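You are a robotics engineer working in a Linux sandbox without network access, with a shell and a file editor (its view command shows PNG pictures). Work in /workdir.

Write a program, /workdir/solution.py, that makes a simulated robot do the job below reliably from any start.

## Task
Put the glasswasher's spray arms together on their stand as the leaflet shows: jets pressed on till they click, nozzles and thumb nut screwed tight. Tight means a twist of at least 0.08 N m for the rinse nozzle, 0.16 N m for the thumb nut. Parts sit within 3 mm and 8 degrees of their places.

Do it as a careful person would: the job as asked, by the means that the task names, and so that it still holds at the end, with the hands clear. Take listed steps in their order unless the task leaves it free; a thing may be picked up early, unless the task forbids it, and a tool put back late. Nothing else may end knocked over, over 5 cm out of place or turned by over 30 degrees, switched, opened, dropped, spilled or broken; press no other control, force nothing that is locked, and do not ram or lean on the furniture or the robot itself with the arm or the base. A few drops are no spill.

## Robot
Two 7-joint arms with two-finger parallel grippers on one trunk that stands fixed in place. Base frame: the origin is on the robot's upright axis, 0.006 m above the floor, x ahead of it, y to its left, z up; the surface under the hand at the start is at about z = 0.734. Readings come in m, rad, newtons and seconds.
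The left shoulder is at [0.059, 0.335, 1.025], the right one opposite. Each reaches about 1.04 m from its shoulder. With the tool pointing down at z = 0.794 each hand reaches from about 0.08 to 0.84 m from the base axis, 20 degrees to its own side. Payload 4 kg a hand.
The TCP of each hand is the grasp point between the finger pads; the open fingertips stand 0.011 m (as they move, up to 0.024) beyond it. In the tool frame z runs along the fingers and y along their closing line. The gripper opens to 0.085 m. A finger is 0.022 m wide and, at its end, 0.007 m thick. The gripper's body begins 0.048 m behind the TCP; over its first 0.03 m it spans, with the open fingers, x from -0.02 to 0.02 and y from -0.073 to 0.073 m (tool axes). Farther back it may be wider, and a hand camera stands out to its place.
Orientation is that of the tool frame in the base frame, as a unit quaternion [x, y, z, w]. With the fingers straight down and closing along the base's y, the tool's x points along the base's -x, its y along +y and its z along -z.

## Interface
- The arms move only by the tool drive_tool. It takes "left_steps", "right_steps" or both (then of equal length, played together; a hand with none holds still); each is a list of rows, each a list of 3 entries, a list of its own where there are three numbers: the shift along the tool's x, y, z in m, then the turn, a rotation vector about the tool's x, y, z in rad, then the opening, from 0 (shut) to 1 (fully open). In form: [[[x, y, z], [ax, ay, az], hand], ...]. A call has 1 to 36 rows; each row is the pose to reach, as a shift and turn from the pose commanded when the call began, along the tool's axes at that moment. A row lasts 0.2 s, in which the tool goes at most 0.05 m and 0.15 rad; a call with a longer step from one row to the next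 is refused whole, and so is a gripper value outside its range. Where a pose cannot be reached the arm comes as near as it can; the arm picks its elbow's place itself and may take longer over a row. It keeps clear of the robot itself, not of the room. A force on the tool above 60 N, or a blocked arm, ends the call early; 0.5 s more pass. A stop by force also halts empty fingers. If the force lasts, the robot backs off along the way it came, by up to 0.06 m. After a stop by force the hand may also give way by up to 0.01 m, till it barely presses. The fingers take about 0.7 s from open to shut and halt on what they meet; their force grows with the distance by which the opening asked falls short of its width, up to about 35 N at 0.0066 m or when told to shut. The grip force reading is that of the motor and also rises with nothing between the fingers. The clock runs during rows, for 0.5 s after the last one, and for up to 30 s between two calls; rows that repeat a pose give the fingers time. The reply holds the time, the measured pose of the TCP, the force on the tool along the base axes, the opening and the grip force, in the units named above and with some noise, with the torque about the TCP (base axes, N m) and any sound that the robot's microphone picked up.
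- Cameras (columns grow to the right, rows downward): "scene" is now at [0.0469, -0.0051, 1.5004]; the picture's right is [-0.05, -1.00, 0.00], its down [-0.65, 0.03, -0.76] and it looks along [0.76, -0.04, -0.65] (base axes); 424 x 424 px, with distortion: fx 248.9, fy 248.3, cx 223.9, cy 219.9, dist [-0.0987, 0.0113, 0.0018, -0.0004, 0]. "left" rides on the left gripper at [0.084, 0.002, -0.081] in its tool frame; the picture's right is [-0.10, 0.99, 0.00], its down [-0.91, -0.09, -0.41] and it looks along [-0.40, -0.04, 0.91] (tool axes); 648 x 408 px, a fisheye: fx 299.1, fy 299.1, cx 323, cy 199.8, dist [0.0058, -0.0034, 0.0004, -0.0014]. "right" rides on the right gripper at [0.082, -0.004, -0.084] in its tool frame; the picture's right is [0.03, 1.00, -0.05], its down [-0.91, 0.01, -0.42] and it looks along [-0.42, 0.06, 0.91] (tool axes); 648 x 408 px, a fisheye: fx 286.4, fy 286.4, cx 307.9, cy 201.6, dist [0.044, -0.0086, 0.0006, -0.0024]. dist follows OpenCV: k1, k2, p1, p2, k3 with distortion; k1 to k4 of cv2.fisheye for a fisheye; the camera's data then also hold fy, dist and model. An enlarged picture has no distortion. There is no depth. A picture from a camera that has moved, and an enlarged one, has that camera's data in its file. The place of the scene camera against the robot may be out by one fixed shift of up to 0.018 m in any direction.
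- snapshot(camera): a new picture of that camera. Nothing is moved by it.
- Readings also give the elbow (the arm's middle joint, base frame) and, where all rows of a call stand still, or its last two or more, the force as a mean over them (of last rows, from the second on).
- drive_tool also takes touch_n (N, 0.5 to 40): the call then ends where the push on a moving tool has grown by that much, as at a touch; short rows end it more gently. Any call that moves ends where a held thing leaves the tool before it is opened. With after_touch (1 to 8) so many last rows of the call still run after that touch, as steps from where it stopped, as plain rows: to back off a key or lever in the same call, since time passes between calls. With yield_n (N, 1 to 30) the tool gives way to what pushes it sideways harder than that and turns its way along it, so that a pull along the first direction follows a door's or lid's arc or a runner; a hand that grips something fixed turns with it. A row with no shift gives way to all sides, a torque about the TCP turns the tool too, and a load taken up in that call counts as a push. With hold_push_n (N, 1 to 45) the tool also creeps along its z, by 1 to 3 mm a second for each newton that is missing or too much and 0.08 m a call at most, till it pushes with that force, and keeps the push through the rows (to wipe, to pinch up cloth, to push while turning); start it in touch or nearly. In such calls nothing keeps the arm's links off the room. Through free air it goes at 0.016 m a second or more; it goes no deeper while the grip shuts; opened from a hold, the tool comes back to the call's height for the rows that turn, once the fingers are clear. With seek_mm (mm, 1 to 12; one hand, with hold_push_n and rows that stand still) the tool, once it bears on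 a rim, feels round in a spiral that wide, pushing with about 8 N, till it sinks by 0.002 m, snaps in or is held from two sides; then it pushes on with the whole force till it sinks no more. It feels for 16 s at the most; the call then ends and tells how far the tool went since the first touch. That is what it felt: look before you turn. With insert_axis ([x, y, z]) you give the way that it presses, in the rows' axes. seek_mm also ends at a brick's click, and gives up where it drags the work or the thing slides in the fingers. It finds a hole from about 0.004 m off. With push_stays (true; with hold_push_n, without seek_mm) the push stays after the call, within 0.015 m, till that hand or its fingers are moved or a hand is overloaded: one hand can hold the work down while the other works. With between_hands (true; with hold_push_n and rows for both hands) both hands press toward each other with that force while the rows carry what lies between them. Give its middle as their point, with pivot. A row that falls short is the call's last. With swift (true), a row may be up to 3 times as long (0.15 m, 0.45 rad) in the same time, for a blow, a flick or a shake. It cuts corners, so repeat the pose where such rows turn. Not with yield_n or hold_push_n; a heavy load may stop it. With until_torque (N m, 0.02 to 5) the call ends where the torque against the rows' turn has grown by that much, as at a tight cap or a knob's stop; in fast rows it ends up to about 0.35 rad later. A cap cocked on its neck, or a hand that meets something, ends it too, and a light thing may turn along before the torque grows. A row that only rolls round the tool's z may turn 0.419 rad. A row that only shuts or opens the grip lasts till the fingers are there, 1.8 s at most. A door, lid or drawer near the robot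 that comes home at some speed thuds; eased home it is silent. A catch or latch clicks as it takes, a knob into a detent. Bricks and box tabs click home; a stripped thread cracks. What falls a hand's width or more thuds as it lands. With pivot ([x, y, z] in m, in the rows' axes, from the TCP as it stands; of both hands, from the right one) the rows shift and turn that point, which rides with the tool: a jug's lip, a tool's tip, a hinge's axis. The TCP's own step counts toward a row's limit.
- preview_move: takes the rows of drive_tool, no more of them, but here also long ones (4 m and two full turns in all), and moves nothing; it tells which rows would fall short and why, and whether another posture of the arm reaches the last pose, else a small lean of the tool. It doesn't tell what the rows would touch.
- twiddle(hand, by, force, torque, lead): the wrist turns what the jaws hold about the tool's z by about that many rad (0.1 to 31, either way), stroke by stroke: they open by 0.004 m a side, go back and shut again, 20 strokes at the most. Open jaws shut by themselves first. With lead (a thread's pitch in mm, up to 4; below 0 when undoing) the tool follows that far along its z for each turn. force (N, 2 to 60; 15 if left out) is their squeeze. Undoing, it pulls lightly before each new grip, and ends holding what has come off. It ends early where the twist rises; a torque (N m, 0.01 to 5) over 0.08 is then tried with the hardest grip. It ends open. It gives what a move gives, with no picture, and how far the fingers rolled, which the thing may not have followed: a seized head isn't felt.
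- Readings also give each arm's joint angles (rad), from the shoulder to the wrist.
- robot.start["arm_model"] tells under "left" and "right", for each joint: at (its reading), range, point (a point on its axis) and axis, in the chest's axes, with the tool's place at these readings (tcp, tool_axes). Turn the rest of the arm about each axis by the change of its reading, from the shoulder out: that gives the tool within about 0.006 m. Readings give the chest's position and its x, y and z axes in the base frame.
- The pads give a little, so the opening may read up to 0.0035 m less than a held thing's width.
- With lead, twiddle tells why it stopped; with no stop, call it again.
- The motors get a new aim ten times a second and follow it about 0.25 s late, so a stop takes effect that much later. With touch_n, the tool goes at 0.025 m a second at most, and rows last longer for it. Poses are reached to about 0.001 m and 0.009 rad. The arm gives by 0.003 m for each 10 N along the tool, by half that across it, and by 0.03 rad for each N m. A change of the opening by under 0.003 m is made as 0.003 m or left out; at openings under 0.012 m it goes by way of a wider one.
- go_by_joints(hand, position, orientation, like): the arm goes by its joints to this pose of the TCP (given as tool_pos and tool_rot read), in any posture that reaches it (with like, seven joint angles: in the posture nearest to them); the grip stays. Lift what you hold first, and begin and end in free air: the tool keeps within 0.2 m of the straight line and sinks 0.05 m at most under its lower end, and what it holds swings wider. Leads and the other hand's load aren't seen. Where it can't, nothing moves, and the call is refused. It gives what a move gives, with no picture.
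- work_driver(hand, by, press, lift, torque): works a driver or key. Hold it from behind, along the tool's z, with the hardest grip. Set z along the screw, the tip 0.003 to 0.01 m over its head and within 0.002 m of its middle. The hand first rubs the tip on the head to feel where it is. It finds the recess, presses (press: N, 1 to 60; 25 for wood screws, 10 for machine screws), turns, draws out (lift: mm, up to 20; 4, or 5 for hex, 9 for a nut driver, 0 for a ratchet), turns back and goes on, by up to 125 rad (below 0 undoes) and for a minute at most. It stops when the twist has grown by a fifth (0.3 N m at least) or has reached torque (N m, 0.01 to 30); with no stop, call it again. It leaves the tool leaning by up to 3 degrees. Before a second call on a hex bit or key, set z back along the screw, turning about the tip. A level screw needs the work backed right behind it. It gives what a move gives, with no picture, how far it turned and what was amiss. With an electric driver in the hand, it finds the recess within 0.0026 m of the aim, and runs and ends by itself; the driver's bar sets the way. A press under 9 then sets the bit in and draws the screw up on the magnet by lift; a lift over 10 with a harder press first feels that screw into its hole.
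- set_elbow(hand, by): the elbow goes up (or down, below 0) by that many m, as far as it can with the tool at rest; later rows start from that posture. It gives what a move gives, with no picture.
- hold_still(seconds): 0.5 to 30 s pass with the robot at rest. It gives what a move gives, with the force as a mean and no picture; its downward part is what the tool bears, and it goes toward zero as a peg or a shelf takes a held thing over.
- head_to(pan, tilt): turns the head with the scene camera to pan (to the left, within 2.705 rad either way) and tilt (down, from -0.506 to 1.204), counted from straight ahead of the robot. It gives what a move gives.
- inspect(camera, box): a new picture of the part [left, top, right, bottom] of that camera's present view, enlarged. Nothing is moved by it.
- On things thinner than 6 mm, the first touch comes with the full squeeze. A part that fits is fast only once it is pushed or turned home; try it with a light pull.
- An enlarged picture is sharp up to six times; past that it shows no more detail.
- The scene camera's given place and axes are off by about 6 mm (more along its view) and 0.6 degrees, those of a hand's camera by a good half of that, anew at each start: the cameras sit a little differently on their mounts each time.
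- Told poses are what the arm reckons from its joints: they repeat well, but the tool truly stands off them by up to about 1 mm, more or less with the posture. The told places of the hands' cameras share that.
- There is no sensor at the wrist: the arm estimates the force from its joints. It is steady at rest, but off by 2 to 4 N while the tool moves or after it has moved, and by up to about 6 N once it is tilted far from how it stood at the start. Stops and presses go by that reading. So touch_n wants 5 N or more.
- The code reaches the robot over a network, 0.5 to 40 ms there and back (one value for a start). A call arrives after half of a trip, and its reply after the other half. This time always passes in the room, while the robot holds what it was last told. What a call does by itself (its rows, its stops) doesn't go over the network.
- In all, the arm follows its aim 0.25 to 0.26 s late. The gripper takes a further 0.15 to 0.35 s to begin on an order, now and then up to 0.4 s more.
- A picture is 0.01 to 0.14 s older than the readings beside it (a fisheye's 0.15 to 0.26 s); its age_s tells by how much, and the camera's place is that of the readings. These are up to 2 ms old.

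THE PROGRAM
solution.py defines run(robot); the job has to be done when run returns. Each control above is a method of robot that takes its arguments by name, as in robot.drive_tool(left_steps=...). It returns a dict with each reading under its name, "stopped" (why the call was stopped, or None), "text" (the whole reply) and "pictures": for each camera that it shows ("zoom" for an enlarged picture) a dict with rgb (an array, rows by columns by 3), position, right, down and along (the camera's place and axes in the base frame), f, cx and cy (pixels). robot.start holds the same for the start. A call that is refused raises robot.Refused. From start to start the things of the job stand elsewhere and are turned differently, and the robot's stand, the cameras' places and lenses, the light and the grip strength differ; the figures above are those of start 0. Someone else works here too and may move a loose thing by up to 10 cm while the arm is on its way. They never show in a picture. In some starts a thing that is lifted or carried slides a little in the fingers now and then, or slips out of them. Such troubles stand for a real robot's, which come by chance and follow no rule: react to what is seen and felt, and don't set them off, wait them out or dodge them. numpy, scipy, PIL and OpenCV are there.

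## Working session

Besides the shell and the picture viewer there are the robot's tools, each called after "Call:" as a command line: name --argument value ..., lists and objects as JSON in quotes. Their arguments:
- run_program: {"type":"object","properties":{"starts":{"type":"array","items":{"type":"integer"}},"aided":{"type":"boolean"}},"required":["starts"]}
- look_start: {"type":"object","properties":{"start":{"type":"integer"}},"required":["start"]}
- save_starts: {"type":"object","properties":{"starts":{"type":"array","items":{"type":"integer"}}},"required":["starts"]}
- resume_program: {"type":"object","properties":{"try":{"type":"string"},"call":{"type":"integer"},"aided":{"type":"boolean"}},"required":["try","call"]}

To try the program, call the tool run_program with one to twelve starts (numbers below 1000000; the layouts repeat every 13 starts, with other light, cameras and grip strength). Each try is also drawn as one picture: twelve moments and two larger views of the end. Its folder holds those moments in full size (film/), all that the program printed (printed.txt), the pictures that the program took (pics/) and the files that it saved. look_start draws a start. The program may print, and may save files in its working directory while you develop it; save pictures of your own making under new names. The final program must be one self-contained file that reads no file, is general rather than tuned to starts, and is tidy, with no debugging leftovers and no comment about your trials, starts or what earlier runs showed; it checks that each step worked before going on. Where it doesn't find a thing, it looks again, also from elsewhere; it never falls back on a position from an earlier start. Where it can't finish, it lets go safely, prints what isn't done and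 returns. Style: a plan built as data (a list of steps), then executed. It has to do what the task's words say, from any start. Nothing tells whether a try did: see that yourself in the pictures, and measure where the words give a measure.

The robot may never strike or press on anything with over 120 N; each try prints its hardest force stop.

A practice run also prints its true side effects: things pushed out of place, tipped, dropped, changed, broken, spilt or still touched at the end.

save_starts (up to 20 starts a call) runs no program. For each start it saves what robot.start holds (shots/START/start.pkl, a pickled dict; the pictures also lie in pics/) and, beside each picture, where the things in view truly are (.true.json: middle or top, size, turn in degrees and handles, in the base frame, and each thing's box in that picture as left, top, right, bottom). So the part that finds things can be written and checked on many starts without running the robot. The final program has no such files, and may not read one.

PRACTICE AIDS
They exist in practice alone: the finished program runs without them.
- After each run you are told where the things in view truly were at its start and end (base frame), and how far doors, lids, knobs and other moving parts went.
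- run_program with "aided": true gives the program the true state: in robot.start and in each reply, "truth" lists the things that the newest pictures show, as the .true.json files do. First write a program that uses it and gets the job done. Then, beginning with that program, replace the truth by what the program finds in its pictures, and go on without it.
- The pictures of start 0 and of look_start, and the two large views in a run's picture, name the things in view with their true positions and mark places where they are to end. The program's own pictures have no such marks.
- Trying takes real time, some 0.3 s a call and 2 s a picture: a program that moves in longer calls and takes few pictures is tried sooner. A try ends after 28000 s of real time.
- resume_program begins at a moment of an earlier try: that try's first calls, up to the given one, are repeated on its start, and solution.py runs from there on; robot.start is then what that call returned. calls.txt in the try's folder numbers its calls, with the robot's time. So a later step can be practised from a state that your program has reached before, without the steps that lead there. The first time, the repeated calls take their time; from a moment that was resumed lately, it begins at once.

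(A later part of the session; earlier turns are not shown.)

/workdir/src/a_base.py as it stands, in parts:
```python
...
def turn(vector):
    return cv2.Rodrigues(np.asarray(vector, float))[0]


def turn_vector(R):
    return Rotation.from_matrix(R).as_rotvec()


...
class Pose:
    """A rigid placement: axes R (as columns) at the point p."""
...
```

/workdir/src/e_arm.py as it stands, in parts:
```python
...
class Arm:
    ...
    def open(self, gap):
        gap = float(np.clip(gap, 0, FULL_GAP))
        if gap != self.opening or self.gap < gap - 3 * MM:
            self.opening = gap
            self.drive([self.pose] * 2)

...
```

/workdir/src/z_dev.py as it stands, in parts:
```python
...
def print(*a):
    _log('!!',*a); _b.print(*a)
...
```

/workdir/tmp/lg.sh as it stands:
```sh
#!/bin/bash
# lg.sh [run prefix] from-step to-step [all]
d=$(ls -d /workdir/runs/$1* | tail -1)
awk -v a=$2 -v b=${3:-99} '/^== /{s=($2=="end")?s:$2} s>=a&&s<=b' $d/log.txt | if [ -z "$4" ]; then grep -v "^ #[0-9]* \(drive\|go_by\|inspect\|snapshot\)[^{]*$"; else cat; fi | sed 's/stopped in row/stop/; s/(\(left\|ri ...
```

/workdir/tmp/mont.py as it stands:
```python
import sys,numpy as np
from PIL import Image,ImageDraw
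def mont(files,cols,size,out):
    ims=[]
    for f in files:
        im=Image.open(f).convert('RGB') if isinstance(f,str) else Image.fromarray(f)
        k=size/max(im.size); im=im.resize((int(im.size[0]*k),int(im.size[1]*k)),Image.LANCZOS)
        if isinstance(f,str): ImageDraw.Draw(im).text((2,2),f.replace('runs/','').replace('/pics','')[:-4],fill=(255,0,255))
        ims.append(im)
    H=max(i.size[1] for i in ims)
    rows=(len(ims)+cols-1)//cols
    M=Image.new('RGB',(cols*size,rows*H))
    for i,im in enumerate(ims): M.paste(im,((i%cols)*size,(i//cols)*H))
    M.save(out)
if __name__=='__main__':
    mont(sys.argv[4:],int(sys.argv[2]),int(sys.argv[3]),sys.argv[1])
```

```bash
cd /workdir && tmp/lg.sh 0 4 29 | grep -v "search"
```

```text
== 10 click on jet 4 (call 2, t 0, cpu 0, wall 1)
 choose_grasp left lean 0.15 at [-2 0 28] twist 0.00->-0.72 stretch 0.688->0.560
 check_loose jet err[0.3 0.5 0.4] tilt 0.0/0
 #9 drive l n=10 t=428 p=[788.7 260.2 766.0] F=[1 1 0] gap=31.3 q3=0.13 q4=0.73 q7=0.1 {'touch_n': 8} 
 check_held 0.59 d[0.1 0.6 -0.4] r[-0.0 0.4 0.0] jet err[1.3 0.1 -0.4] tilt 0.7/0
 track [601.0 -95.6 733.8] 108.0 stand err[-1.0 -2.6 0.4] yaw -1.0 tilt 0.0/0; rel -0.8 wash arm err[-0.0 -0.7 0.7] yaw -0.9 tilt 0.3/0
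 check_held 0.77 d[0.0 -0.2 0.2] r[-0.0 0.1 0.0] jet err[0.3 0.1 -0.1] tilt 0.3/1
 track [601.6 -95.0 733.5] 108.5 stand err[-0.4 -2.0 0.1] yaw -0.5 tilt 0.0/0; rel -1.3 wash arm err[0.0 -0.5 0.7] yaw -0.8 tilt 0.5/0
 sight [564.3 27.6 801.3] moved [0.0 -0.1 0.3]
 #19 drive l n=20 t=446 p=[563.4 30.9 821.2] F=[-0 1 2] gap=18.9 q3=-0.22 q4=1.42 q7=0.7 {'touch_n': 7} stop 13 : touch
 check_held 0.61 d[-0.4 0.1 -0.3] r[-0.0 -0.1 -0.0] jet err[0.3 1.3 -0.5] tilt 0.4/0
 track [601.5 -94.8 733.5] 108.5 stand err[-0.5 -1.8 0.0] yaw -0.5 tilt 0.0/0; rel -1.3 wash arm err[-0.0 -0.6 0.4] yaw -0.8 tilt 0.4/0
 check_held 0.75 d[0.1 -0.3 0.2] r[-0.0 0.1 0.0] jet err[0.2 0.2 -0.7] tilt 0.3/1
 track [601.5 -94.8 733.5] 108.5 stand err[-0.5 -1.8 0.0] yaw -0.5 tilt 0.0/0; rel -1.9 wash arm err[-0.6 -0.9 0.4] yaw -1.5 tilt 0.3/0
 sight [564.4 27.9 799.5] moved [-0.5 0.1 -0.9]
 #28 drive l n=19 t=459 p=[563.1 31.8 815.1] F=[-1 4 2] gap=18.9 q3=-0.22 q4=1.43 q7=0.7 {'touch_n': 7} stop 15 : touch
 #33 drive l n=2 t=464 p=[565.7 33.3 811.3] F=[-3 9 19] gap=18.9 q3=-0.22 q4=1.44 q7=0.7 {'heard': 'snap'} 
 track [602.1 -94.2 733.8] 109.1 stand err[0.1 -1.2 0.4] yaw 0.1 tilt 0.0/0; rel -4.2 wash arm err[0.0 -0.0 0.5] yaw -0.1 tilt 0.6/0
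 height_on (np.float64(0.2), 'jet err[1.2 -0.4 0.1] tilt 0.6/0')
== 11 put on the sleeve (call 38, t 471, cpu 4, wall 62)
 choose_grasp right lean 0.30 at [-5 0 39] twist 0.00->-0.08 stretch 0.592->0.507
 check_loose sleeve err[-0.1 0.7 -0.1] tilt 0.0/0
 #46 drive r n=15 t=489 p=[739.8 -361.6 776.5] F=[-2 -1 1] gap=38.9 q3=0.11 q4=1.29 q7=0.1 {'touch_n': 8} 
 check_held 0.69 d[-0.0 0.1 0.1] r[0.0 0.2 -0.0] sleeve err[-0.6 -0.4 0.2] tilt 0.3/0
 track [601.6 -93.1 733.8] 108.0 stand err[-0.4 -0.1 0.3] yaw -1.0 tilt 0.0/0; rel -3.0 wash arm err[-0.3 0.7 1.2] yaw 0.0 tilt 0.2/0
 check_held 0.75 d[-0.1 0.3 0.2] r[0.0 -0.1 0.0] sleeve err[-0.9 0.1 -0.0] tilt 0.1/0
 track [601.1 -93.0 733.8] 109.0 stand err[-0.9 0.0 0.3] yaw 0.0 tilt 0.0/0; rel -4.0 wash arm err[-0.6 0.7 1.3] yaw 0.0 tilt 0.4/0
 sight [601.2 -93.0 879.0] moved [0.2 0.0 0.1]
 #56 drive r n=36 t=512 p=[597.1 -94.6 866.6] F=[0 -0 2] gap=26.5 q3=0.07 q4=1.62 q7=-0.1 {'touch_n': 7} 
 #57 drive r n=20 t=516 p=[597.2 -94.7 836.5] F=[1 -0 2] gap=26.5 q3=0.06 q4=1.65 q7=-0.1 {'touch_n': 7} 
 track [600.8 -92.7 733.7] 108.6 stand err[-1.2 0.3 0.3] yaw -0.4 tilt 0.0/0; rel -3.5 wash arm err[-1.1 1.1 0.9] yaw 0.1 tilt 0.5/0
 height_on (np.float64(2.1), 'sleeve err[-1.2 0.3 -0.4] tilt 0.0/0')
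== 12 put on the rinse arm (call 62, t 524, cpu 7, wall 111)
 choose_grasp right lean 0.15 at [-2 0 27] twist -0.04->-0.09 stretch 0.589->0.559
 check_loose rinse arm err[-0.8 0.2 0.3] yaw 0.1 tilt 0.0/0
 #69 drive r n=11 t=539 p=[674.2 -483.0 764.5] F=[0 0 2] gap=50.5 q3=0.12 q4=1.30 q7=0.1 {'touch_n': 8} 
 check_held 0.59 d[0.1 0.5 0.6] r[-0.1 -0.0 -0.0] rinse arm err[-1.0 -0.2 0.2] yaw 0.3 tilt 0.5/0
 track [601.3 -92.6 733.8] 109.4 stand err[-0.7 0.4 0.4] yaw 0.4 tilt 0.0/0; rel -4.4 wash arm err[-0.3 0.6 1.4] yaw 0.0 tilt 0.2/0
 check_held 0.78 d[-0.1 -0.2 0.0] r[-0.0 0.1 -0.5] rinse arm err[-1.0 0.4 0.9] yaw -0.8 tilt 0.5/0
 track [600.8 -93.0 734.2] 108.9 stand err[-1.2 -0.0 0.8] yaw -0.1 tilt 0.0/0; rel -4.1 wash arm err[-0.9 0.7 2.0] yaw -0.2 tilt 0.5/0
 sight [601.2 -92.9 880.4] moved [0.4 0.2 1.1]
 #79 drive r n=36 t=563 p=[598.7 -93.7 856.2] F=[-1 -1 -0] gap=36.5 q3=-0.02 q4=1.43 q7=-0.1 {'touch_n': 7} 
 track [600.4 -92.8 733.7] 108.6 stand err[-1.6 0.2 0.2] yaw -0.4 tilt 0.0/0; rel -3.5 wash arm err[-1.0 0.9 1.2] yaw 0.0 tilt 0.3/0; rel -88.8 rinse arm err[-0.9 0.0 -0.5] yaw -0.3 tilt 3.3/0
 height_on (np.float64(1.6), 'rinse arm err[-0.9 0.0 -0.5] yaw -0.3 tilt 3.3/0')
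== 13 put on nozzle 1 (call 84, t 570, cpu 12, wall 157)
 choose_grasp right lean 0.15 at [-2 0 28] twist 0.50->-0.08 stretch 0.555->0.659
 check_loose nozzle err[-0.4 0.7 0.4] tilt 0.0/0
 #91 drive r n=11 t=584 p=[653.1 -345.9 766.7] F=[-0 0 2] gap=34.8 q3=0.09 q4=1.45 q7=0.7 {'touch_n': 8} 
 check_held 0.59 d[-0.0 0.1 -0.2] r[-0.0 0.0 0.0] nozzle err[-0.5 0.2 0.0] tilt 0.3/0
 track [602.4 -92.7 733.8] 108.5 stand err[0.4 0.3 0.3] yaw -0.5 tilt 0.0/0; rel -3.4 wash arm err[-0.8 0.3 -0.2] yaw 0.0 tilt 0.3/0; rel -89.0 rinse arm err[0.3 -0.3 -0.5] yaw -0.5 tilt 2.7/0
 check_held 0.70 d[0.0 0.3 0.2] r[0.0 0.3 -0.0] nozzle err[-0.5 0.5 0.3] tilt 0.5/0
 track [600.5 -93.0 733.9] 108.7 stand err[-1.5 -0.0 0.5] yaw -0.3 tilt 0.0/0; rel -3.6 wash arm err[-1.6 0.4 0.0] yaw 0.2 tilt 1.8/0; rel -89.1 rinse arm err[0.3 -0.1 -0.5] yaw -0.3 tilt 1.3/0
 sight [696.5 -59.0 853.4] moved [-0.0 0.0 -0.1]
 #101 drive r n=19 t=602 p=[695.4 -59.6 870.5] F=[0 0 4] gap=21.9 q3=0.25 q4=0.94 q7=0.0 {'touch_n': 7} stop 14 : touch
 track [600.1 -92.8 733.7] 108.7 stand err[-1.9 0.2 0.3] yaw -0.3 tilt 0.0/0; rel -3.6 wash arm err[-1.3 0.9 0.5] yaw 0.1 tilt 0.2/0; rel -88.9 rinse arm err[-1.6 -0.0 -1.0] yaw -0.2 tilt 3.5/4
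 height_on (np.float64(5.1), 'nozzle err[-1.4 0.6 -1.7] tilt 3.5/4')
== 14 put on nozzle 2 (call 106, t 608, cpu 15, wall 197)
 choose_grasp right lean 0.15 at [-2 0 28] twist 0.00->-0.10 stretch 0.529->0.469
 check_loose nozzle err[0.2 0.6 0.4] tilt 0.0/0
 #113 drive r n=11 t=621 p=[629.7 -387.4 766.8] F=[0 -0 2] gap=34.0 q3=0.11 q4=1.56 q7=0.1 {'touch_n': 8} 
 check_held 0.57 d[-0.1 0.4 0.0] r[-0.0 0.2 0.0] nozzle err[-0.0 0.6 0.9] tilt 0.3/0
 track [602.6 -92.6 733.7] 108.4 stand err[0.6 0.4 0.3] yaw -0.6 tilt 0.0/0; rel -3.5 wash arm err[0.1 0.2 1.4] yaw -0.1 tilt 0.2/0; rel -88.6 rinse arm err[0.4 -0.4 -1.1] yaw -0.2 tilt 0.8/4
 check_held 0.73 d[-0.3 -0.2 0.2] r[-0.0 0.1 0.0] nozzle err[-0.6 0.3 1.0] tilt 0.3/0
 track [602.6 -92.5 733.8] 108.5 stand err[0.6 0.5 0.3] yaw -0.5 tilt 0.0/0; rel -3.6 wash arm err[0.1 0.2 1.4] yaw -0.1 tilt 0.2/0; rel -88.8 rinse arm err[-0.1 -0.9 -0.1] yaw -0.4 tilt 4.5/4
 sight [507.3 -127.3 860.2] moved [-0.1 -0.1 -0.0]
 #123 drive r n=23 t=641 p=[503.2 -128.9 870.7] F=[-3 0 4] gap=22.4 q3=0.03 q4=1.80 q7=-0.1 {'touch_n': 7} stop 17 : touch
 track [602.4 -91.9 733.7] 108.6 stand err[0.4 1.1 0.2] yaw -0.4 tilt 0.0/0; rel -3.6 wash arm err[-0.3 0.6 1.4] yaw -0.0 tilt 0.0/0; rel -88.7 rinse arm err[-0.6 -0.0 -0.1] yaw -0.1 tilt 1.1/0
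 height_on (np.float64(3.2), 'nozzle err[-0.8 -0.3 1.0] tilt 1.1/0')
== 15 screw nozzle 1 tight (call 128, t 647, cpu 18, wall 234)
 track [602.1 -91.6 733.7] 107.5 stand err[0.1 1.4 0.3] yaw -1.5 tilt 0.0/0; rel -2.4 wash arm err[-0.7 1.0 0.8] yaw 0.1 tilt 0.6/0; rel -87.8 rinse arm err[-0.6 0.3 0.1] yaw -0.3 tilt 0.8/0
 track [601.7 -92.1 733.8] 107.8 stand err[-0.3 0.9 0.4] yaw -1.2 tilt 0.0/0; rel -2.7 wash arm err[-1.0 1.0 0.5] yaw 0.1 tilt 0.5/0; rel -88.1 rinse arm err[-0.5 0.2 0.1] yaw -0.3 tilt 0.8/0
 sight [696.5 -58.7 870.2] moved [-0.0 -0.0 -0.1]
 #136 drive r n=7 t=661 p=[696.6 -59.4 875.1] F=[-0 0 1] gap=34.0 q3=0.02 q4=0.53 q7=0.0 {'touch_n': 8} 
 #137 twidd r n=0 t=693 p=[696.6 -58.5 875.4] F=[-0 -0 1] gap=32.4 q3=-0.01 q4=0.52 q7=-0.0 {'by': 6.283185307179586, 'force': 15, 'torque': 0.15, 'lead': 1.0} {'fingers rolled': 6.283, 'strokes': 4} 
 #139 twidd r n=0 t=726 p=[696.8 -58.8 873.8] F=[-1 -1 1] gap=32.4 q3=-0.03 q4=0.56 q7=-0.0 {'by': 6.283185307179586, 'force': 15, 'torque': 0.15, 'lead': 1.0} {'fingers rolled': 6.283, 'strokes': 4} 
 #141 twidd r n=0 t=759 p=[696.3 -59.5 873.4] F=[-0 -1 -0] gap=32.4 q3=-0.03 q4=0.53 q7=-0.0 {'by': 6.283185307179586, 'force': 15, 'torque': 0.15, 'lead': 1.0} {'fingers rolled': 6.283, 'strokes': 4}
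 #143 twidd r n=0 t=773 p=[697.1 -60.7 872.7] F=[1 -1 1] gap=32.4 q3=0.02 q4=0.56 q7=-0.3 {'by': 6.283185307179586, 'force': 15, 'torque': 0.15, 'lead': 1.0} {'fingers rolled': 0.035, 'strokes': 2} th
 track [601.4 -92.9 733.7] 109.0 stand err[-0.6 0.1 0.3] yaw 0.0 tilt 0.0/0; rel -4.0 wash arm err[-0.4 0.6 1.2] yaw -0.0 tilt 0.0/0; rel 90.0 rinse arm err[-0.5 0.4 0.6] yaw 0.0 tilt 0.6/0
== 16 screw nozzle 2 tight (call 147, t 780, cpu 21, wall 402)
 track [602.0 -92.8 733.5] 108.6 stand err[-0.0 0.2 0.1] yaw -0.4 tilt 0.0/0; rel -3.8 wash arm err[0.3 0.0 0.2] yaw -0.2 tilt 0.6/0; rel -89.6 rinse arm err[-0.6 -0.2 0.0] yaw -0.1 tilt 1.2/0
 track [602.2 -92.4 733.5] 108.7 stand err[0.2 0.6 0.0] yaw -0.3 tilt 0.0/0; rel -4.0 wash arm err[0.3 0.0 0.1] yaw -0.3 tilt 0.7/0; rel -89.1 rinse arm err[-1.1 1.3 0.4] yaw 0.7 tilt 0.7/0
 sight [505.7 -126.6 870.3] moved [-0.0 0.0 0.0]
 #155 drive r n=7 t=794 p=[506.0 -125.3 876.0] F=[0 0 1] gap=34.3 q3=-0.07 q4=1.60 q7=-0.1 {'touch_n': 8} 
 #156 twidd r n=0 t=816 p=[505.5 -125.6 875.4] F=[-0 0 1] gap=32.7 q3=0.78 q4=1.63 q7=-2.7 {'by': 6.283185307179586, 'force': 15, 'torque': 0.15, 'lead': 1.0} {'fingers rolled': 6.283, 'strokes': 3} 
 #158 twidd r n=0 t=846 p=[505.2 -126.3 874.5] F=[-1 0 2] gap=33.2 q3=0.78 q4=1.62 q7=-2.7 {'by': 6.283185307179586, 'force': 15, 'torque': 0.15, 'lead': 1.0} {'fingers rolled': 6.283, 'strokes': 3} 
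 #160 twidd r n=0 t=891 p=[506.8 -129.9 872.3] F=[-1 -1 2] gap=34.0 q3=0.53 q4=1.63 q7=-0.6 {'by': 6.283185307179586, 'force': 15, 'torque': 0.15, 'lead': 1.0} {'fingers rolled': 6.283, 'strokes': 4} 
 #162 twidd r n=0 t=906 p=[504.9 -126.4 873.1] F=[-0 -1 1] gap=33.2 q3=0.34 q4=1.62 q7=-0.1 {'by': 6.283185307179586, 'force': 15, 'torque': 0.15, 'lead': 1.0} {'fingers rolled': 0.035, 'strokes': 2} 
 track [602.2 -92.4 733.6] 108.6 stand err[0.2 0.6 0.2] yaw -0.4 tilt 0.0/0; rel -3.7 wash arm err[-0.4 0.7 1.2] yaw -0.1 tilt 0.2/0; rel -89.0 rinse arm err[-0.8 0.0 0.2] yaw -0.4 tilt 0.9/0
== 17 put on the upper bush (call 166, t 912, cpu 24, wall 577)
 choose_grasp right lean 0.15 at [-2 0 27] twist 0.00->-0.09 stretch 0.445->0.566
 check_loose bush err[-0.7 0.7 0.6] tilt 0.0/0
 #172 drive r n=9 t=923 p=[545.6 -383.3 765.3] F=[-0 -1 2] gap=45.9 q3=0.08 q4=1.87 q7=0.1 {'touch_n': 8} 
 check_held 0.69 d[0.5 0.3 -0.1] r[0.0 0.2 -0.0] bush err[-0.9 0.4 1.0] tilt 0.3/0
 track [601.6 -92.9 733.9] 108.1 stand err[-0.4 0.1 0.5] yaw -0.9 tilt 0.0/0; rel -3.2 wash arm err[-0.2 0.5 1.5] yaw -0.1 tilt 0.2/0; rel -88.4 rinse arm err[-0.5 -0.2 -1.1] yaw -0.4 tilt 1.7/0
 check_held 0.78 d[-0.4 0.2 -0.1] r[0.0 0.3 -0.0] bush err[-0.9 0.2 0.6] tilt 0.3/1
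 track [601.2 -92.1 733.7] 108.5 stand err[-0.8 0.9 0.2] yaw -0.5 tilt 0.0/0; rel -3.5 wash arm err[-0.2 1.5 1.4] yaw -0.0 tilt 0.9/0; rel -89.1 rinse arm err[-1.0 1.0 -0.1] yaw -0.6 tilt 1.0/0
 sight [601.1 -92.2 878.3] moved [-0.1 -0.0 -0.5]
 #182 drive r n=21 t=944 p=[599.1 -93.6 877.6] F=[0 -2 2] gap=34.0 q3=0.02 q4=1.41 q7=-0.1 {'touch_n': 7} 
 track [600.8 -93.3 733.8] 108.6 stand err[-1.2 -0.3 0.4] yaw -0.4 tilt 0.0/0; rel -3.6 wash arm err[-0.6 0.5 1.2] yaw -0.0 tilt 0.5/0; rel -89.0 rinse arm err[-1.1 -0.3 0.2] yaw -0.4 tilt 0.8/0
 height_on (np.float64(0.6), 'bush err[-1.2 -0.3 -0.4] tilt 0.0/0')
== 18 put on the thumb nut (call 187, t 950, cpu 27, wall 616)
 choose_grasp right lean 0.15 at [-2 0 27] twist 0.00->-0.09 stretch 0.618->0.570
 check_loose nut err[-1.0 0.4 0.5] tilt 0.0/0
 #194 drive r n=11 t=963 p=[714.6 -421.5 765.3] F=[0 -1 2] gap=48.9 q3=0.12 q4=1.16 q7=0.1 {'touch_n': 8} 
 check_held 0.53 d[0.1 0.5 -0.1] r[-0.0 0.5 0.0] nut err[-1.4 0.4 -0.1] tilt 0.5/0
 track [601.2 -92.9 733.7] 109.2 stand err[-0.8 0.1 0.3] yaw 0.2 tilt 0.0/0; rel -4.3 wash arm err[-0.5 0.6 1.4] yaw -0.1 tilt 0.2/0; rel -89.5 rinse arm err[-0.6 -0.2 -1.4] yaw -0.4 tilt 1.8/0
 check_held 0.69 d[0.0 0.1 -0.1] r[-0.0 -0.0 -0.0] nut err[-0.6 0.5 0.4] tilt 0.1/0
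 track [601.0 -92.9 734.0] 109.0 stand err[-1.0 0.1 0.6] yaw 0.0 tilt 0.0/0; rel -4.2 wash arm err[-0.5 0.6 1.5] yaw -0.1 tilt 0.5/0; rel -89.4 rinse arm err[-1.0 -0.1 0.4] yaw -0.4 tilt 0.8/0
 sight [601.2 -93.0 879.8] moved [0.3 -0.1 0.7]
 #204 drive r n=10 t=982 p=[598.6 -94.3 901.8] F=[0 -1 2] gap=35.9 q3=0.02 q4=1.38 q7=-0.1 {'touch_n': 7} stop 8 : touch
 track [601.0 -93.0 733.6] 108.5 stand err[-1.0 0.0 0.2] yaw -0.5 tilt 0.0/0; rel -3.6 wash arm err[-0.4 0.6 1.3] yaw -0.1 tilt 0.3/0; rel -88.8 rinse arm err[-0.9 -0.1 -0.1] yaw -0.3 tilt 1.0/0
 height_on (np.float64(7.5), 'nut err[-1.0 0.0 0.2] tilt 0.0/0')
== 19 screw the thumb nut tight (call 209, t 988, cpu 30, wall 650)
 track [601.3 -93.1 733.6] 108.9 stand err[-0.7 -0.1 0.2] yaw -0.1 tilt 0.0/0; rel -4.0 wash arm err[-0.0 0.5 1.6] yaw -0.1 tilt 0.2/0; rel -89.2 rinse arm err[-0.5 -0.4 -0.5] yaw -0.3 tilt 1.5/0
 track [601.0 -93.0 733.6] 109.0 stand err[-1.0 -0.0 0.2] yaw 0.0 tilt 0.0/0; rel -4.1 wash arm err[-0.0 0.8 1.5] yaw -0.1 tilt 0.7/0; rel -89.0 rinse arm err[-1.0 0.1 0.2] yaw -0.0 tilt 0.8/0
 sight [601.2 -93.1 895.9] moved [0.2 -0.1 -0.0]
 #217 drive r n=7 t=1001 p=[600.6 -92.7 901.3] F=[1 -1 2] gap=48.3 q3=0.00 q4=1.15 q7=0.0 {'touch_n': 8} 
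 #218 twidd r n=0 t=1024 p=[601.8 -93.1 900.2] F=[0 -0 1] gap=52.1 q3=0.67 q4=1.17 q7=-2.8 {'by': 6.283185307179586, 'force': 15, 'torque': 0.25, 'lead': 1.25} {'fingers rolled': 6.283, 'strokes': 3} 
 #220 twidd r n=0 t=1070 p=[600.9 -93.4 899.9] F=[-0 -1 1] gap=53.7 q3=0.39 q4=1.18 q7=-0.4 {'by': 6.283185307179586, 'force': 15, 'torque': 0.25, 'lead': 1.25} {'fingers rolled': 6.283, 'strokes': 4}
 #222 twidd r n=0 t=1096 p=[601.2 -93.1 897.6] F=[-1 -2 1] gap=52.1 q3=0.73 q4=1.18 q7=-2.8 {'by': 6.283185307179586, 'force': 15, 'torque': 0.25, 'lead': 1.25} {'fingers rolled': 6.283, 'strokes': 3}
 #224 twidd r n=0 t=1116 p=[576.9 -85.5 884.4] F=[-2 0 1] gap=0.0 q3=1.41 q4=1.26 q7=0.0 {'by': 6.283185307179586, 'force': 15, 'torque': 0.25, 'lead': 1.25} {'fingers rolled': 0.0, 'strokes': 0} the 
 #226 twidd r n=0 t=1142 p=[607.0 -88.0 897.0] F=[0 -0 2] gap=52.9 q3=0.99 q4=1.16 q7=-2.7 {'by': 6.283185307179586, 'force': 15, 'torque': 0.25, 'lead': 1.25} {'fingers rolled': 6.283, 'strokes': 3} 
 #228 twidd r n=0 t=1189 p=[601.0 -56.6 888.4] F=[0 -1 2] gap=0.0 q3=1.24 q4=1.11 q7=-0.8 {'by': 6.283185307179586, 'force': 15, 'torque': 0.25, 'lead': 1.25} {'fingers rolled': 1.676, 'strokes': 2} t
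 #230 twidd r n=0 t=1215 p=[605.8 -88.2 896.3] F=[0 -2 0] gap=52.1 q3=0.94 q4=1.15 q7=-2.7 {'by': 6.283185307179586, 'force': 15, 'torque': 0.25, 'lead': 1.25} {'fingers rolled': 6.283, 'strokes': 3} 
 #232 twidd r n=0 t=1236 p=[576.7 -85.1 888.0] F=[-0 -1 1] gap=0.0 q3=1.50 q4=1.26 q7=0.1 {'by': 6.283185307179586, 'force': 15, 'torque': 0.25, 'lead': 1.25} {'fingers rolled': 0.0, 'strokes': 0} the
 #234 twidd r n=0 t=1261 p=[609.0 -86.0 895.4] F=[0 0 1] gap=53.2 q3=1.02 q4=1.14 q7=-2.7 {'by': 6.283185307179586, 'force': 15, 'torque': 0.25, 'lead': 1.25} {'fingers rolled': 6.283, 'strokes': 3} 
 #236 twidd r n=0 t=1297 p=[606.7 -89.6 887.2] F=[0 -1 0] gap=52.9 q3=1.35 q4=1.16 q7=-0.9 {'by': 6.283185307179586, 'force': 15, 'torque': 0.25, 'lead': 1.25} {'fingers rolled': 1.693, 'strokes': 3} 
 #238 twidd r n=0 t=1313 p=[600.1 -90.5 894.0] F=[0 -0 -0] gap=54.0 q3=1.12 q4=1.19 q7=0.5 {'by': 6.283185307179586, 'force': 15, 'torque': 0.25, 'lead': 1.25} {'fingers rolled': 0.035, 'strokes': 2} 
 track [605.1 -87.6 733.7] 105.4 stand err[-0.9 1.4 0.3] yaw 0.4 tilt 0.0/0; rel -4.8 wash arm err[-0.3 0.8 1.0] yaw -0.4 tilt 0.2/0; rel 89.1 rinse arm err[-0.6 1.2 0.1] yaw -0.5 tilt 1.2/0
 track [604.7 -88.5 733.8] 105.2 stand err[-1.3 0.5 0.4] yaw 0.2 tilt 0.0/0; rel -4.7 wash arm err[-1.0 0.6 -0.1] yaw -0.5 tilt 0.9/0; rel -89.3 rinse arm err[-0.7 0.2 0.2] yaw 0.8 tilt 0.5/0
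 #250 drive r n=16 t=1337 p=[586.0 7.6 799.3] F=[-0 1 1] gap=40.8 q3=0.11 q4=1.09 q7=1.2 {'touch_n': 8} 
 track [605.6 -88.3 733.7] 104.1 stand err[-0.4 0.7 0.3] yaw -0.9 tilt 0.0/0; rel 1.6 wash arm err[-0.3 -0.1 1.0] yaw -0.3 tilt 0.1/0; rel -84.6 rinse arm err[-0.2 0.4 0.1] yaw -0.5 tilt 1.0/0
 track [604.1 -88.4 733.4] 104.8 stand err[-1.9 0.6 -0.1] yaw -0.2 tilt 0.0/0; rel 0.9 wash arm err[-1.2 0.0 1.2] yaw -0.3 tilt 0.1/0; rel -85.4 rinse arm err[-1.5 0.6 -0.6] yaw -0.6 tilt 0.5/0
 #264 drive r n=15 t=1363 p=[649.1 -72.4 854.4] F=[-1 -1 1] gap=26.5 q3=0.14 q4=0.94 q7=-0.0 {'touch_n': 8} 
 track [605.4 -88.3 733.7] 104.2 stand err[-0.6 0.7 0.3] yaw -0.8 tilt 0.0/0; rel 1.5 wash arm err[-0.4 -0.1 0.9] yaw -0.4 tilt 0.1/0; rel 89.7 rinse arm err[-0.5 -0.2 -0.0] yaw -0.1 tilt 1.1/0
== 20 slide the stand back (call 271, t 1374, cpu 37, wall 1145)
 track [605.6 -88.2 733.7] 104.6 stand err[-0.4 0.8 0.3] yaw -0.4 tilt 0.0/0; rel 1.1 wash arm err[0.0 0.1 2.0] yaw -0.4 tilt 0.5/0; rel 89.3 rinse arm err[-0.2 -0.3 -0.2] yaw -0.2 tilt 1.4/0
 #276 drive r n=14 t=1384 p=[541.4 -104.4 857.0] F=[-0 -1 2] gap=25.9 q3=0.16 q4=1.48 q7=-0.1 {'touch_n': 8} 
 track [709.0 -69.8 733.7] 118.9 stand err[-1.0 0.2 0.3] yaw -1.1 tilt 0.0/0; rel 0.5 wash arm err[0.0 0.5 1.1] yaw -0.6 tilt 0.2/0; rel 75.0 rinse arm err[-0.6 -0.1 0.2] yaw -0.1 tilt 1.0/0
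== 21 set the arms as the leaflet shows (call 283, t 1400, cpu 39, wall 1181)
 track [709.0 -69.9 733.9] 120.3 stand err[-1.0 0.1 0.4] yaw 0.3 tilt 0.0/0; rel -0.9 wash arm err[0.2 0.4 1.6] yaw -0.6 tilt 0.5/0; rel 73.6 rinse arm err[-0.6 -0.4 -0.4] yaw -0.1 tilt 1.0/0
 #288 drive r n=14 t=1411 p=[645.6 -86.2 856.1] F=[-0 -0 1] gap=25.9 q3=0.14 q4=1.00 q7=-0.1 {'touch_n': 8} 
 track [708.9 -69.7 733.7] 119.9 stand err[-1.1 0.3 0.3] yaw -0.1 tilt 0.0/0; rel -0.3 wash arm err[0.1 0.6 1.1] yaw -0.4 tilt 0.1/0; rel 89.0 rinse arm err[-0.5 0.4 0.2] yaw -0.1 tilt 1.4/0
!! The spray arms are assembled.
== end (call 296, t 1425, cpu 41, wall 1203)
```

```bash
cd /workdir && python3 - <<'E'
import pickle,numpy as np
from scipy.spatial.transform import Rotation as R
np.set_printoptions(precision=2,suppress=True,linewidth=200)
rec=pickle.load(open('runs/023_start0/rec.pkl','rb'))['rec']
for i in [*range(136,145),*range(155,164),*range(217,240)]:
    n,kw,e=rec[i]; M=R.from_quat(e['right_tool_rot']).as_matrix()
    print(i,n[:5],round(e['t']),np.array(e['right_joint angles']),np.array(e['right_elbow']),'yaw %.2f lean %.3f'%(np.arctan2(M[1,0],M[0,0]),np.arccos(-M[2,2])),e.get('strokes',''))
print(rec[224][2]['stopped'],rec[236][2]['stopped']); print(rec[224][2]['left_elbow'],rec[224][2]['left_tool_pos'])
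E
tmp/lg.sh 023 10 10 all | sed -n 12,50p | grep -v search
```

```text
136 drive 661 [ 0.4   1.12  0.02  0.53 -0.02  1.5   0.01] [ 0.41 -0.19  1.21] yaw 0.40 lean 0.003 
137 twidd 693 [ 0.39  1.12 -0.01  0.52  0.    1.5  -0.  ] [ 0.41 -0.19  1.21] yaw 0.40 lean 0.013 4
138 drive 694 [ 0.4   1.11 -0.01  0.54  0.01  1.49  0.  ] [ 0.41 -0.19  1.21] yaw 0.40 lean 0.002 
139 twidd 726 [ 0.39  1.11 -0.03  0.56  0.03  1.47 -0.01] [ 0.41 -0.19  1.21] yaw 0.41 lean 0.012 4
140 drive 727 [ 0.39  1.12 -0.03  0.52  0.03  1.5  -0.01] [ 0.41 -0.19  1.21] yaw 0.40 lean 0.004 
141 twidd 759 [ 0.39  1.12 -0.03  0.53  0.02  1.5  -0.  ] [ 0.41 -0.19  1.21] yaw 0.40 lean 0.010 4
142 drive 761 [ 0.39  1.11 -0.03  0.56  0.03  1.47 -0.  ] [ 0.41 -0.19  1.21] yaw 0.41 lean 0.006 
143 twidd 773 [ 0.41  1.11  0.02  0.56 -0.01  1.47 -0.29] [ 0.41 -0.19  1.21] yaw 0.11 lean 0.009 2
144 drive 775 [ 0.4   1.1   0.02  0.47 -0.01  1.57 -0.29] [ 0.41 -0.19  1.22] yaw 0.11 lean 0.009 
155 drive 794 [ 0.38  0.6  -0.07  1.6   0.05  0.94 -0.05] [ 0.28 -0.25  1.37] yaw 0.42 lean nan 
156 twidd 816 [ 0.9   0.7   0.78  1.63 -0.55  1.05 -2.67] [ 0.24 -0.12  1.34] yaw -2.71 lean 0.003 3
157 drive 824 [ 0.39  0.6  -0.06  1.61  0.05  0.94 -0.04] [ 0.28 -0.24  1.37] yaw 0.43 lean 0.006 
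158 twidd 846 [ 0.9   0.7   0.78  1.62 -0.55  1.06 -2.68] [ 0.24 -0.12  1.34] yaw -2.72 lean 0.007 3
159 drive 849 [ 1.07  1.51  2.05  1.65 -1.47  2.05 -3.06] [0.27 0.03 1.04] yaw 2.61 lean 0.004 
160 twidd 891 [ 0.74  0.64  0.53  1.63 -0.38  0.98 -0.62] [ 0.25 -0.16  1.36] yaw -0.53 lean 0.010 4
161 drive 893 [ 0.59  0.6   0.26  1.62 -0.18  0.93  0.16] [ 0.26 -0.2   1.37] yaw 0.43 lean 0.004 
162 twidd 906 [ 0.64  0.61  0.34  1.62 -0.24  0.94 -0.12] [ 0.26 -0.19  1.37] yaw 0.11 lean 0.003 2
163 drive 907 [ 0.65  0.56  0.35  1.58 -0.21  1.03 -0.13] [ 0.24 -0.2   1.38] yaw 0.11 lean 0.003 
217 drive 1001 [0.41 0.79 0.   1.15 0.   1.22 0.  ] [ 0.34 -0.22  1.32] yaw 0.41 lean 0.006 
218 twidd 1024 [ 0.72  0.85  0.67  1.17 -0.51  1.29 -2.82] [ 0.3  -0.13  1.3 ] yaw -2.73 lean 0.006 3
219 drive 1027 [ 0.9   1.45  2.04  1.19 -1.64  2.05 -3.06] [ 0.33 -0.01  1.07] yaw 2.92 lean 0.004 
220 twidd 1070 [ 0.6   0.79  0.39  1.18 -0.3   1.22 -0.43] [ 0.31 -0.16  1.32] yaw -0.22 lean 0.009 4
221 drive 1072 [ 0.53  0.79  0.24  1.16 -0.18  1.21  0.12] [ 0.32 -0.18  1.32] yaw 0.41 lean 0.000 
222 twidd 1096 [ 0.75  0.86  0.73  1.18 -0.55  1.29 -2.79] [ 0.3  -0.12  1.3 ] yaw -2.73 lean 0.004 3
223 drive 1098 [ 0.94  1.36  1.85  1.19 -1.47  1.91 -3.06] [ 0.31 -0.01  1.11] yaw 2.92 lean 0.002 
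224 twidd 1116 [ 0.99  1.12  1.41  1.26 -1.09  1.58  0.01] [ 0.28 -0.02  1.2 ] yaw -0.22 lean 0.021 0
225 drive 1118 [ 0.92  1.07  1.32  1.18 -1.02  1.55  0.6 ] [ 0.29 -0.04  1.22] yaw 0.41 lean 0.002 
226 twidd 1142 [ 0.84  0.95  0.99  1.16 -0.76  1.39 -2.68] [ 0.3  -0.08  1.26] yaw -2.73 lean 0.008 3
227 drive 1144 [ 0.94  1.35  1.83  1.16 -1.46  1.89 -3.06] [ 0.32 -0.01  1.11] yaw 2.95 lean 0.006 
228 twidd 1189 [ 0.93  1.08  1.24  1.11 -0.99  1.53 -0.78] [ 0.29 -0.04  1.22] yaw -0.86 lean 0.010 2
229 drive 1192 [ 0.86  0.95  1.03  1.18 -0.79  1.4   0.49] [ 0.29 -0.07  1.26] yaw 0.41 lean 0.002 
230 twidd 1215 [ 0.82  0.94  0.94  1.15 -0.72  1.38 -2.7 ] [ 0.3  -0.09  1.27] yaw -2.73 lean 0.003 3
231 drive 1217 [ 0.93  1.39  1.9   1.17 -1.52  1.94 -3.06] [ 0.32 -0.01  1.1 ] yaw 2.94 lean 0.006 
232 twidd 1236 [ 1.01  1.16  1.5   1.26 -1.15  1.64  0.06] [ 0.28 -0.01  1.19] yaw -0.20 lean 0.018 0
233 drive 1238 [ 0.94  1.12  1.41  1.2  -1.09  1.59  0.63] [ 0.29 -0.03  1.2 ] yaw 0.41 lean 0.004 
234 twidd 1261 [ 0.85  0.97  1.02  1.14 -0.78  1.4  -2.68] [ 0.3  -0.07  1.26] yaw -2.73 lean 0.010 3
235 drive 1263 [ 0.92  1.38  1.89  1.15 -1.51  1.93 -3.06] [ 0.32 -0.01  1.1 ] yaw 2.96 lean 0.010 
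236 twidd 1297 [ 0.92  1.12  1.35  1.16 -1.06  1.57 -0.88] [ 0.3  -0.03  1.2 ] yaw -1.07 lean 0.008 3
237 drive 1301 [ 0.89  1.    1.13  1.19 -0.87  1.44  0.54] [ 0.29 -0.06  1.25] yaw 0.41 lean 0.002 
238 twidd 1313 [ 0.89  0.99  1.12  1.19 -0.87  1.44  0.46] [ 0.29 -0.06  1.25] yaw 0.34 lean 0.004 2
239 drive 1315 [ 0.88  0.95  1.12  1.14 -0.83  1.5   0.43] [ 0.29 -0.07  1.26] yaw 0.34 lean 0.004 
the grip shut on nothing the twist at the wrist rose to the torque asked for
[0.0629, 0.3351, 1.4461] [0.3593, 0.3154, 1.0336]
 #10 drive l n=2 t=430 p=[788.8 260.2 766.3] F=[1 1 0] gap=18.9 q3=0.13 q4=0.73 q7=0.1 
 #11 drive l n=4 t=431 p=[788.8 260.0 786.6] F=[0 1 0] gap=18.9 q3=0.13 q4=0.71 q7=0.1 
 #12 drive l n=24 t=436 p=[543.9 90.4 846.9] F=[0 2 -1] gap=18.9 q3=-0.24 q4=1.56 q7=0.8 
 #13 inspect [146, 0, 498, 352]
 check_held 0.59 d[0.1 0.6 -0.4] r[-0.0 0.4 0.0] jet err[1.3 0.1 -0.4] tilt 0.7/0
 track [601.0 -95.6 733.8] 108.0 stand err[-1.0 -2.6 0.4] yaw -1.0 tilt 0.0/0; rel -0.8 wash arm err[-0.0 -0.7 0.7] yaw -0.9 tilt 0.3/0
 #14 drive l n=6 t=438 p=[563.0 50.8 847.0] F=[-1 1 -1] gap=18.9 q3=-0.24 q4=1.44 q7=0.8 
 #15 inspect [257, 149, 447, 339]
 check_held 0.77 d[0.0 -0.2 0.2] r[-0.0 0.1 0.0] jet err[0.3 0.1 -0.1] tilt 0.3/1
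 track [601.6 -95.0 733.5] 108.5 stand err[-0.4 -2.0 0.1] yaw -0.5 tilt 0.0/0; rel -1.3 wash arm err[0.0 -0.5 0.7] yaw -0.8 tilt 0.5/0
 sight [564.3 27.6 801.3] moved [0.0 -0.1 0.3]
 #16 drive l n=5 t=441 p=[562.5 29.8 841.8] F=[-1 1 -0] gap=18.9 q3=-0.22 q4=1.40 q7=0.7 
 #17 drive l n=2 t=442 p=[563.0 30.8 835.8] F=[0 0 -0] gap=18.9 q3=-0.22 q4=1.41 q7=0.7 
 #18 drive l n=2 t=443 p=[562.9 29.7 832.4] F=[0 1 -0] gap=18.9 q3=-0.22 q4=1.42 q7=0.7 
 #19 drive l n=20 t=446 p=[563.4 30.9 821.2] F=[-0 1 2] gap=18.9 q3=-0.22 q4=1.42 q7=0.7 {'touch_n': 7} stop 13 : touch
 #20 drive l n=6 t=447 p=[563.4 29.6 839.3] F=[0 0 -2] gap=18.9 q3=-0.23 q4=1.40 q7=0.7 
 #21 drive l n=8 t=450 p=[542.2 90.3 847.9] F=[-0 0 0] gap=18.9 q3=-0.25 q4=1.56 q7=0.8 
 #22 inspect [146, 0, 498, 352]
 check_held 0.61 d[-0.4 0.1 -0.3] r[-0.0 -0.1 -0.0] jet err[0.3 1.3 -0.5] tilt 0.4/0
 track [601.5 -94.8 733.5] 108.5 stand err[-0.5 -1.8 0.0] yaw -0.5 tilt 0.0/0; rel -1.3 wash arm err[-0.0 -0.6 0.4] yaw -0.8 tilt 0.4/0
 #23 drive l n=7 t=452 p=[564.1 49.6 848.5] F=[0 0 -0] gap=18.9 q3=-0.24 q4=1.44 q7=0.7 
 #24 inspect [260, 151, 448, 339]
 check_held 0.75 d[0.1 -0.3 0.2] r[-0.0 0.1 0.0] jet err[0.2 0.2 -0.7] tilt 0.3/1
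 track [601.5 -94.8 733.5] 108.5 stand err[-0.5 -1.8 0.0] yaw -0.5 tilt 0.0/0; rel -1.9 wash arm err[-0.6 -0.9 0.4] yaw -1.5 tilt 0.3/0
 sight [564.4 27.9 799.5] moved [-0.5 0.1 -0.9]
 #25 drive l n=5 t=454 p=[562.0 30.7 839.1] F=[0 2 -1] gap=18.9 q3=-0.23 q4=1.41 q7=0.7 
 #26 drive l n=2 t=455 p=[564.1 30.1 834.7] F=[1 1 -1] gap=18.9 q3=-0.23 q4=1.40 q7=0.7 <stdin>:7: RuntimeWarning: invalid value encountered in arccos
```

View /workdir/runs/023_start0/film.png

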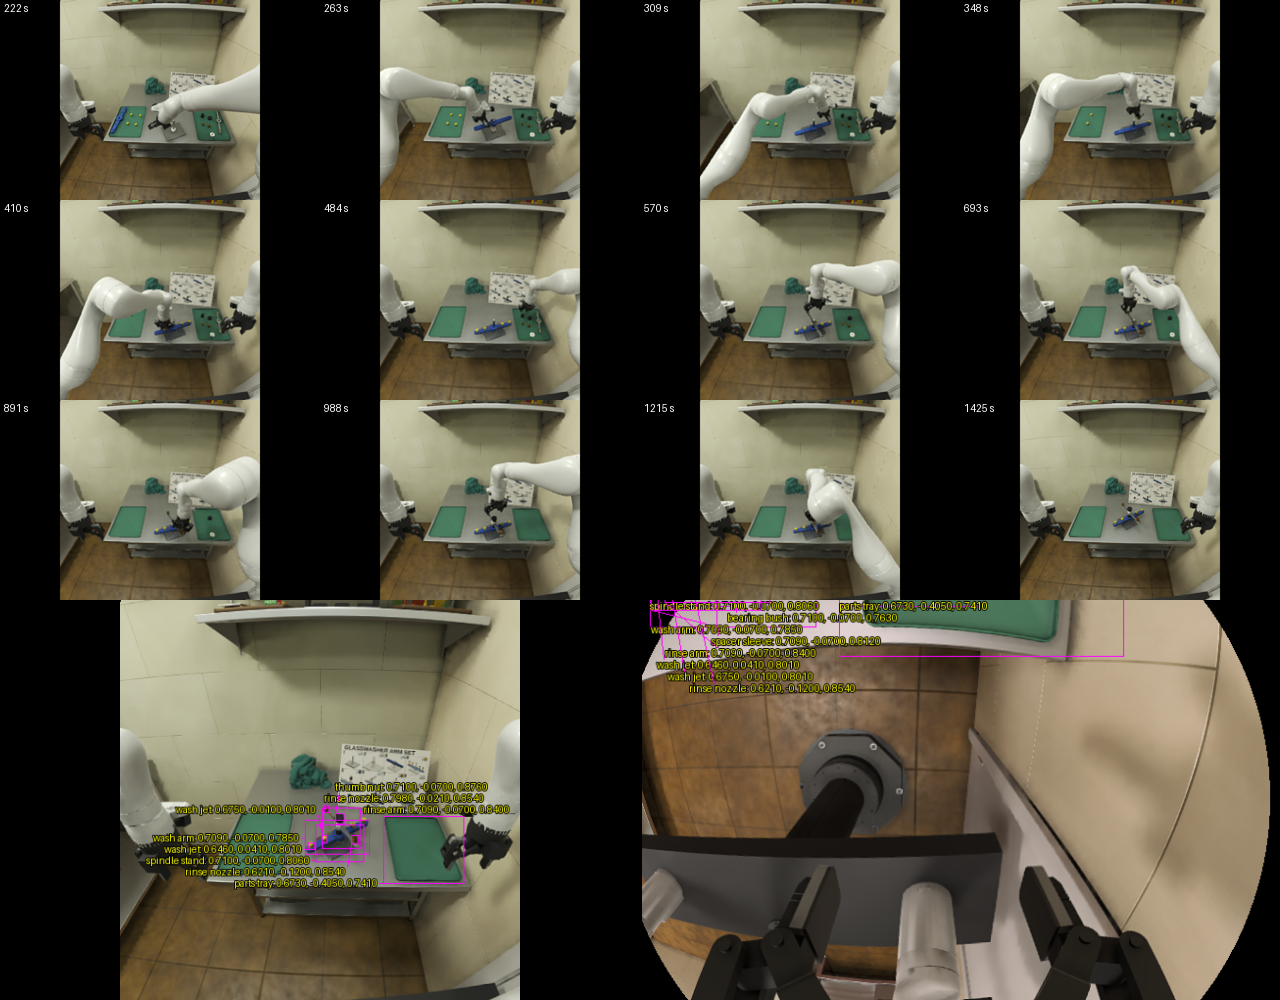

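```bash
cd /workdir && cat > tmp/t.py <<'E'
exec(open('/workdir/tmp/dev.py').read())
np.set_printoptions(precision=2,suppress=True,linewidth=200)
rec=pickle.load(open('runs/023_start0/rec.pkl','rb'))['rec']
def P(e,h): return Pose(e[h+'_tool_pos'],Rotation.from_quat(e[h+'_tool_rot']).as_matrix())
cmd={}
for i,(n,kw,e) in enumerate(rec[:104]):
    if n=='go_by_joints':
        h=kw['hand']; cmd[h]=Pose(kw['position'],Rotation.from_quat(kw['orientation']).as_matrix()); d=np.zeros(3)
    elif n=='drive_tool':
        h='left' if 'left_steps' in kw else 'right'
        if h not in cmd: continue
        r=kw[h+'_steps'][-1]; old=cmd[h]; cmd[h]=cmd[h]@Pose(r[0],turn(r[1])); d=cmd[h].p-old.p
    else: continue
    m=P(e,h)
    print(i,n[:5],h[0],'move',d*1000,'err',(m.p-cmd[h].p)*1000,'rot',turn_vector(m.R@cmd[h].R.T)*1000,'STOP' if e['stopped'] else '')
    if e['stopped']: cmd[h]=m
E
python3 tmp/t.py | sed 's/  */ /g' | awk 'NR<26 || NR>58'
```

```text
4 go_by l move [0. 0. 0.] err [ 0.48 0.22 -0.34] rot [-2.45 3.79 -1.31] 
5 drive l move [ 0.11 0.16 -153.81] err [ 0.07 0.15 -0.23] rot [-5.28 -0.38 -2.6 ] 
6 drive l move [0. 0. 0.] err [ 0.17 -0.25 0.07] rot [ 0.7 -0.67 -2.14] 
8 drive l move [-0.53 0.99 -4. ] err [-0.2 -0.14 0.17] rot [ 3.84 -5.13 -2.97] 
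9 drive l move [ 0.22 -0.22 -29.77] err [-0.22 0.48 -0.16] rot [-0.75 -1.24 -2.44] 
10 drive l move [0. 0. 0.] err [-0.12 0.48 0.14] rot [-0.75 -1.24 -2.44] 
11 drive l move [ 0.02 -0.02 20. ] err [-0.14 0.3 0.44] rot [-0.75 -1.24 -2.44] 
12 drive l move [-245.24 -168.99 60.01] err [ 0.2 -0.32 0.73] rot [2.86 0.74 3.74] 
14 drive l move [ 18.81 -40.33 0.64] err [0.49 0.41 0.19] rot [-3.71 -1.73 1.24] 
16 drive l move [ -0.08 -20.54 -5.06] err [ 0.07 -0.04 0.05] rot [-1.12 -2.57 -0.25] 
17 drive l move [ 0.44 0.45 -5.78] err [ 0.12 0.51 -0.17] rot [ 1.48 -3.41 -1.75] 
18 drive l move [-0.05 -0.56 -3.28] err [ 0.07 -0.03 -0.29] rot [-3.29 -3.46 3.76] 
19 drive l move [ -0.04 0.64 -29.15] err [ 0.61 0.54 17.67] rot [-7.97 -4.15 0.92] STOP
20 drive l move [ 0. -0. 18.82] err [-0. -1.3 -0.72] rot [1.26 1.74 1.07] 
21 drive l move [-20.42 60.78 8.3 ] err [-0.78 -1.38 -0.42] rot [ 8.52 7.37 -0.8 ] 
23 drive l move [ 20.74 -40.49 0.21] err [ 0.38 -1.59 -0.04] rot [ 2.51 4.06 -0.45] 
25 drive l move [ -0.72 -19.41 -8.24] err [-1. -1.08 -1.2 ] rot [ 7.05 -0.07 -1.38] 
26 drive l move [ 1.34 -0.52 -4.88] err [-0.24 -1.17 -0.72] rot [ 2.46 7.28 -1.8 ] 
27 drive l move [-0.73 0.1 -3.99] err [-0.41 -1.37 -0.54] rot [ 7. 3.16 -2.73] 
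28 drive l move [ 0.23 0.02 -27.91] err [-0.74 0.41 11.57] rot [12.7 0.65 -3.75] STOP
29 drive l move [ 0. 0. -3.] err [ 0.5 -0. 2.3] rot [ 0.33 -2.7 1.83] 
30 drive l move [-0.01 -0. -3. ] err [1.31 0.5 4.5 ] rot [-2. -5.93 2.01] 
31 drive l move [-0.02 0.01 -3. ] err [1.93 0.69 7.1 ] rot [-0.39 -7.1 2.13] 
32 drive l move [-0.02 0. -3. ] err [2.35 0.99 9.4 ] rot [-1.55 -8.72 2.22] 
33 drive l move [-0.03 0. -3. ] err [ 2.67 1.49 11.2 ] rot [-4.37 -8.96 4.97] 
74 drive r move [40.21 59.59 -0.45] err [-0. 0.05 1.17] rot [3.07 2.44 1.83] 
76 drive r move [ 19.98 -20.26 -5.63] err [-0.29 0.11 0.19] rot [-2.36 3.25 -0.16] 
77 drive r move [ 0.32 0. -5.13] err [-0.21 0.01 -0.07] rot [ 2.87 1.9 -3.43] 
78 drive r move [-0.09 0.08 -3.24] err [ 0.47 -0.37 0.17] rot [-1.04 2.96 0.62] 
79 drive r move [ -0.53 0.45 -52.96] err [-0.29 -0.32 -0.17] rot [-0.23 2.85 -0.96] 
80 drive r move [0. 0. 0.] err [0.01 0.28 0.53] rot [-0.23 2.85 -0.96] 
81 drive r move [-0.16 -0.01 56.43] err [-0.13 -0.1 0.7 ] rot [-0.23 2.85 -0.96] 
82 drive r move [0. 0. 0.] err [-0.13 -0.1 0.7 ] rot [-0.23 2.85 -0.96] 
83 drive r move [37.95 0.03 18.11] err [ 0.02 -0.23 0.39] rot [-0.23 2.85 -0.96] 
85 drive r move [-0.06 -0.01 22.44] err [-0.32 -0.03 0.34] rot [ 0.12 0.89 -0.99] 
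86 go_by r move [0. 0. 0.] err [-0.01 -0.32 0.26] rot [ 0.05 -4.48 -4.88] 
87 drive r move [ -0.67 0.31 -151.7 ] err [-0.74 0.17 -0.44] rot [ 1.87 -2.52 0.8 ] 
88 drive r move [0. 0. 0.] err [-0.34 0.17 -0.34] rot [ 1.87 -2.52 0.8 ] 
90 drive r move [ 0.55 -0.85 -4. ] err [-0.19 0.62 -0.34] rot [ 2.26 -0.61 -2.36] 
91 drive r move [ -0.16 -0.51 -31.14] err [ 0.46 0.23 -0.2 ] rot [2.14 0.88 3.18] 
92 drive r move [0. 0. 0.] err [ 0.46 0.23 -0.4 ] rot [1.99 0.84 5.12] 
93 drive r move [-0.02 0.04 20. ] err [-0.02 -0.01 -0.1 ] rot [1.99 0.84 5.12] 
94 drive r move [-17.31 267.36 104.5 ] err [ 0.29 0.23 -1.1 ] rot [-2.84 0.46 3.44] 
96 drive r move [39.08 18.48 9.4 ] err [-0.7 -0.35 -0.4 ] rot [ 2.45 2.42 -3.31] 
98 drive r move [20.85 0.59 -6.74] err [0.15 0.45 0.24] rot [ 4.86 1.22 -5. ] 
99 drive r move [-0.85 -0.89 -6.69] err [-0.2 0.35 0.33] rot [-1.53 0.54 0.58] 
100 drive r move [ 0.34 0.15 -3.59] err [ 0.36 -0.1 0.31] rot [ 0.87 -0.66 -1.12] 
101 drive r move [ -0.58 0.42 -27.43] err [ 1.24 0.38 14.14] rot [ 4.28 -7.77 -2.89] STOP
102 drive r move [0. 0. 0.] err [-1.1 -0.6 -0.3] rot [0.49 8.17 2.24] 
103 drive r move [-0.28 0.02 34.35] err [-0.32 -0.82 -0.15] rot [0.65 8.2 0.27] 
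```

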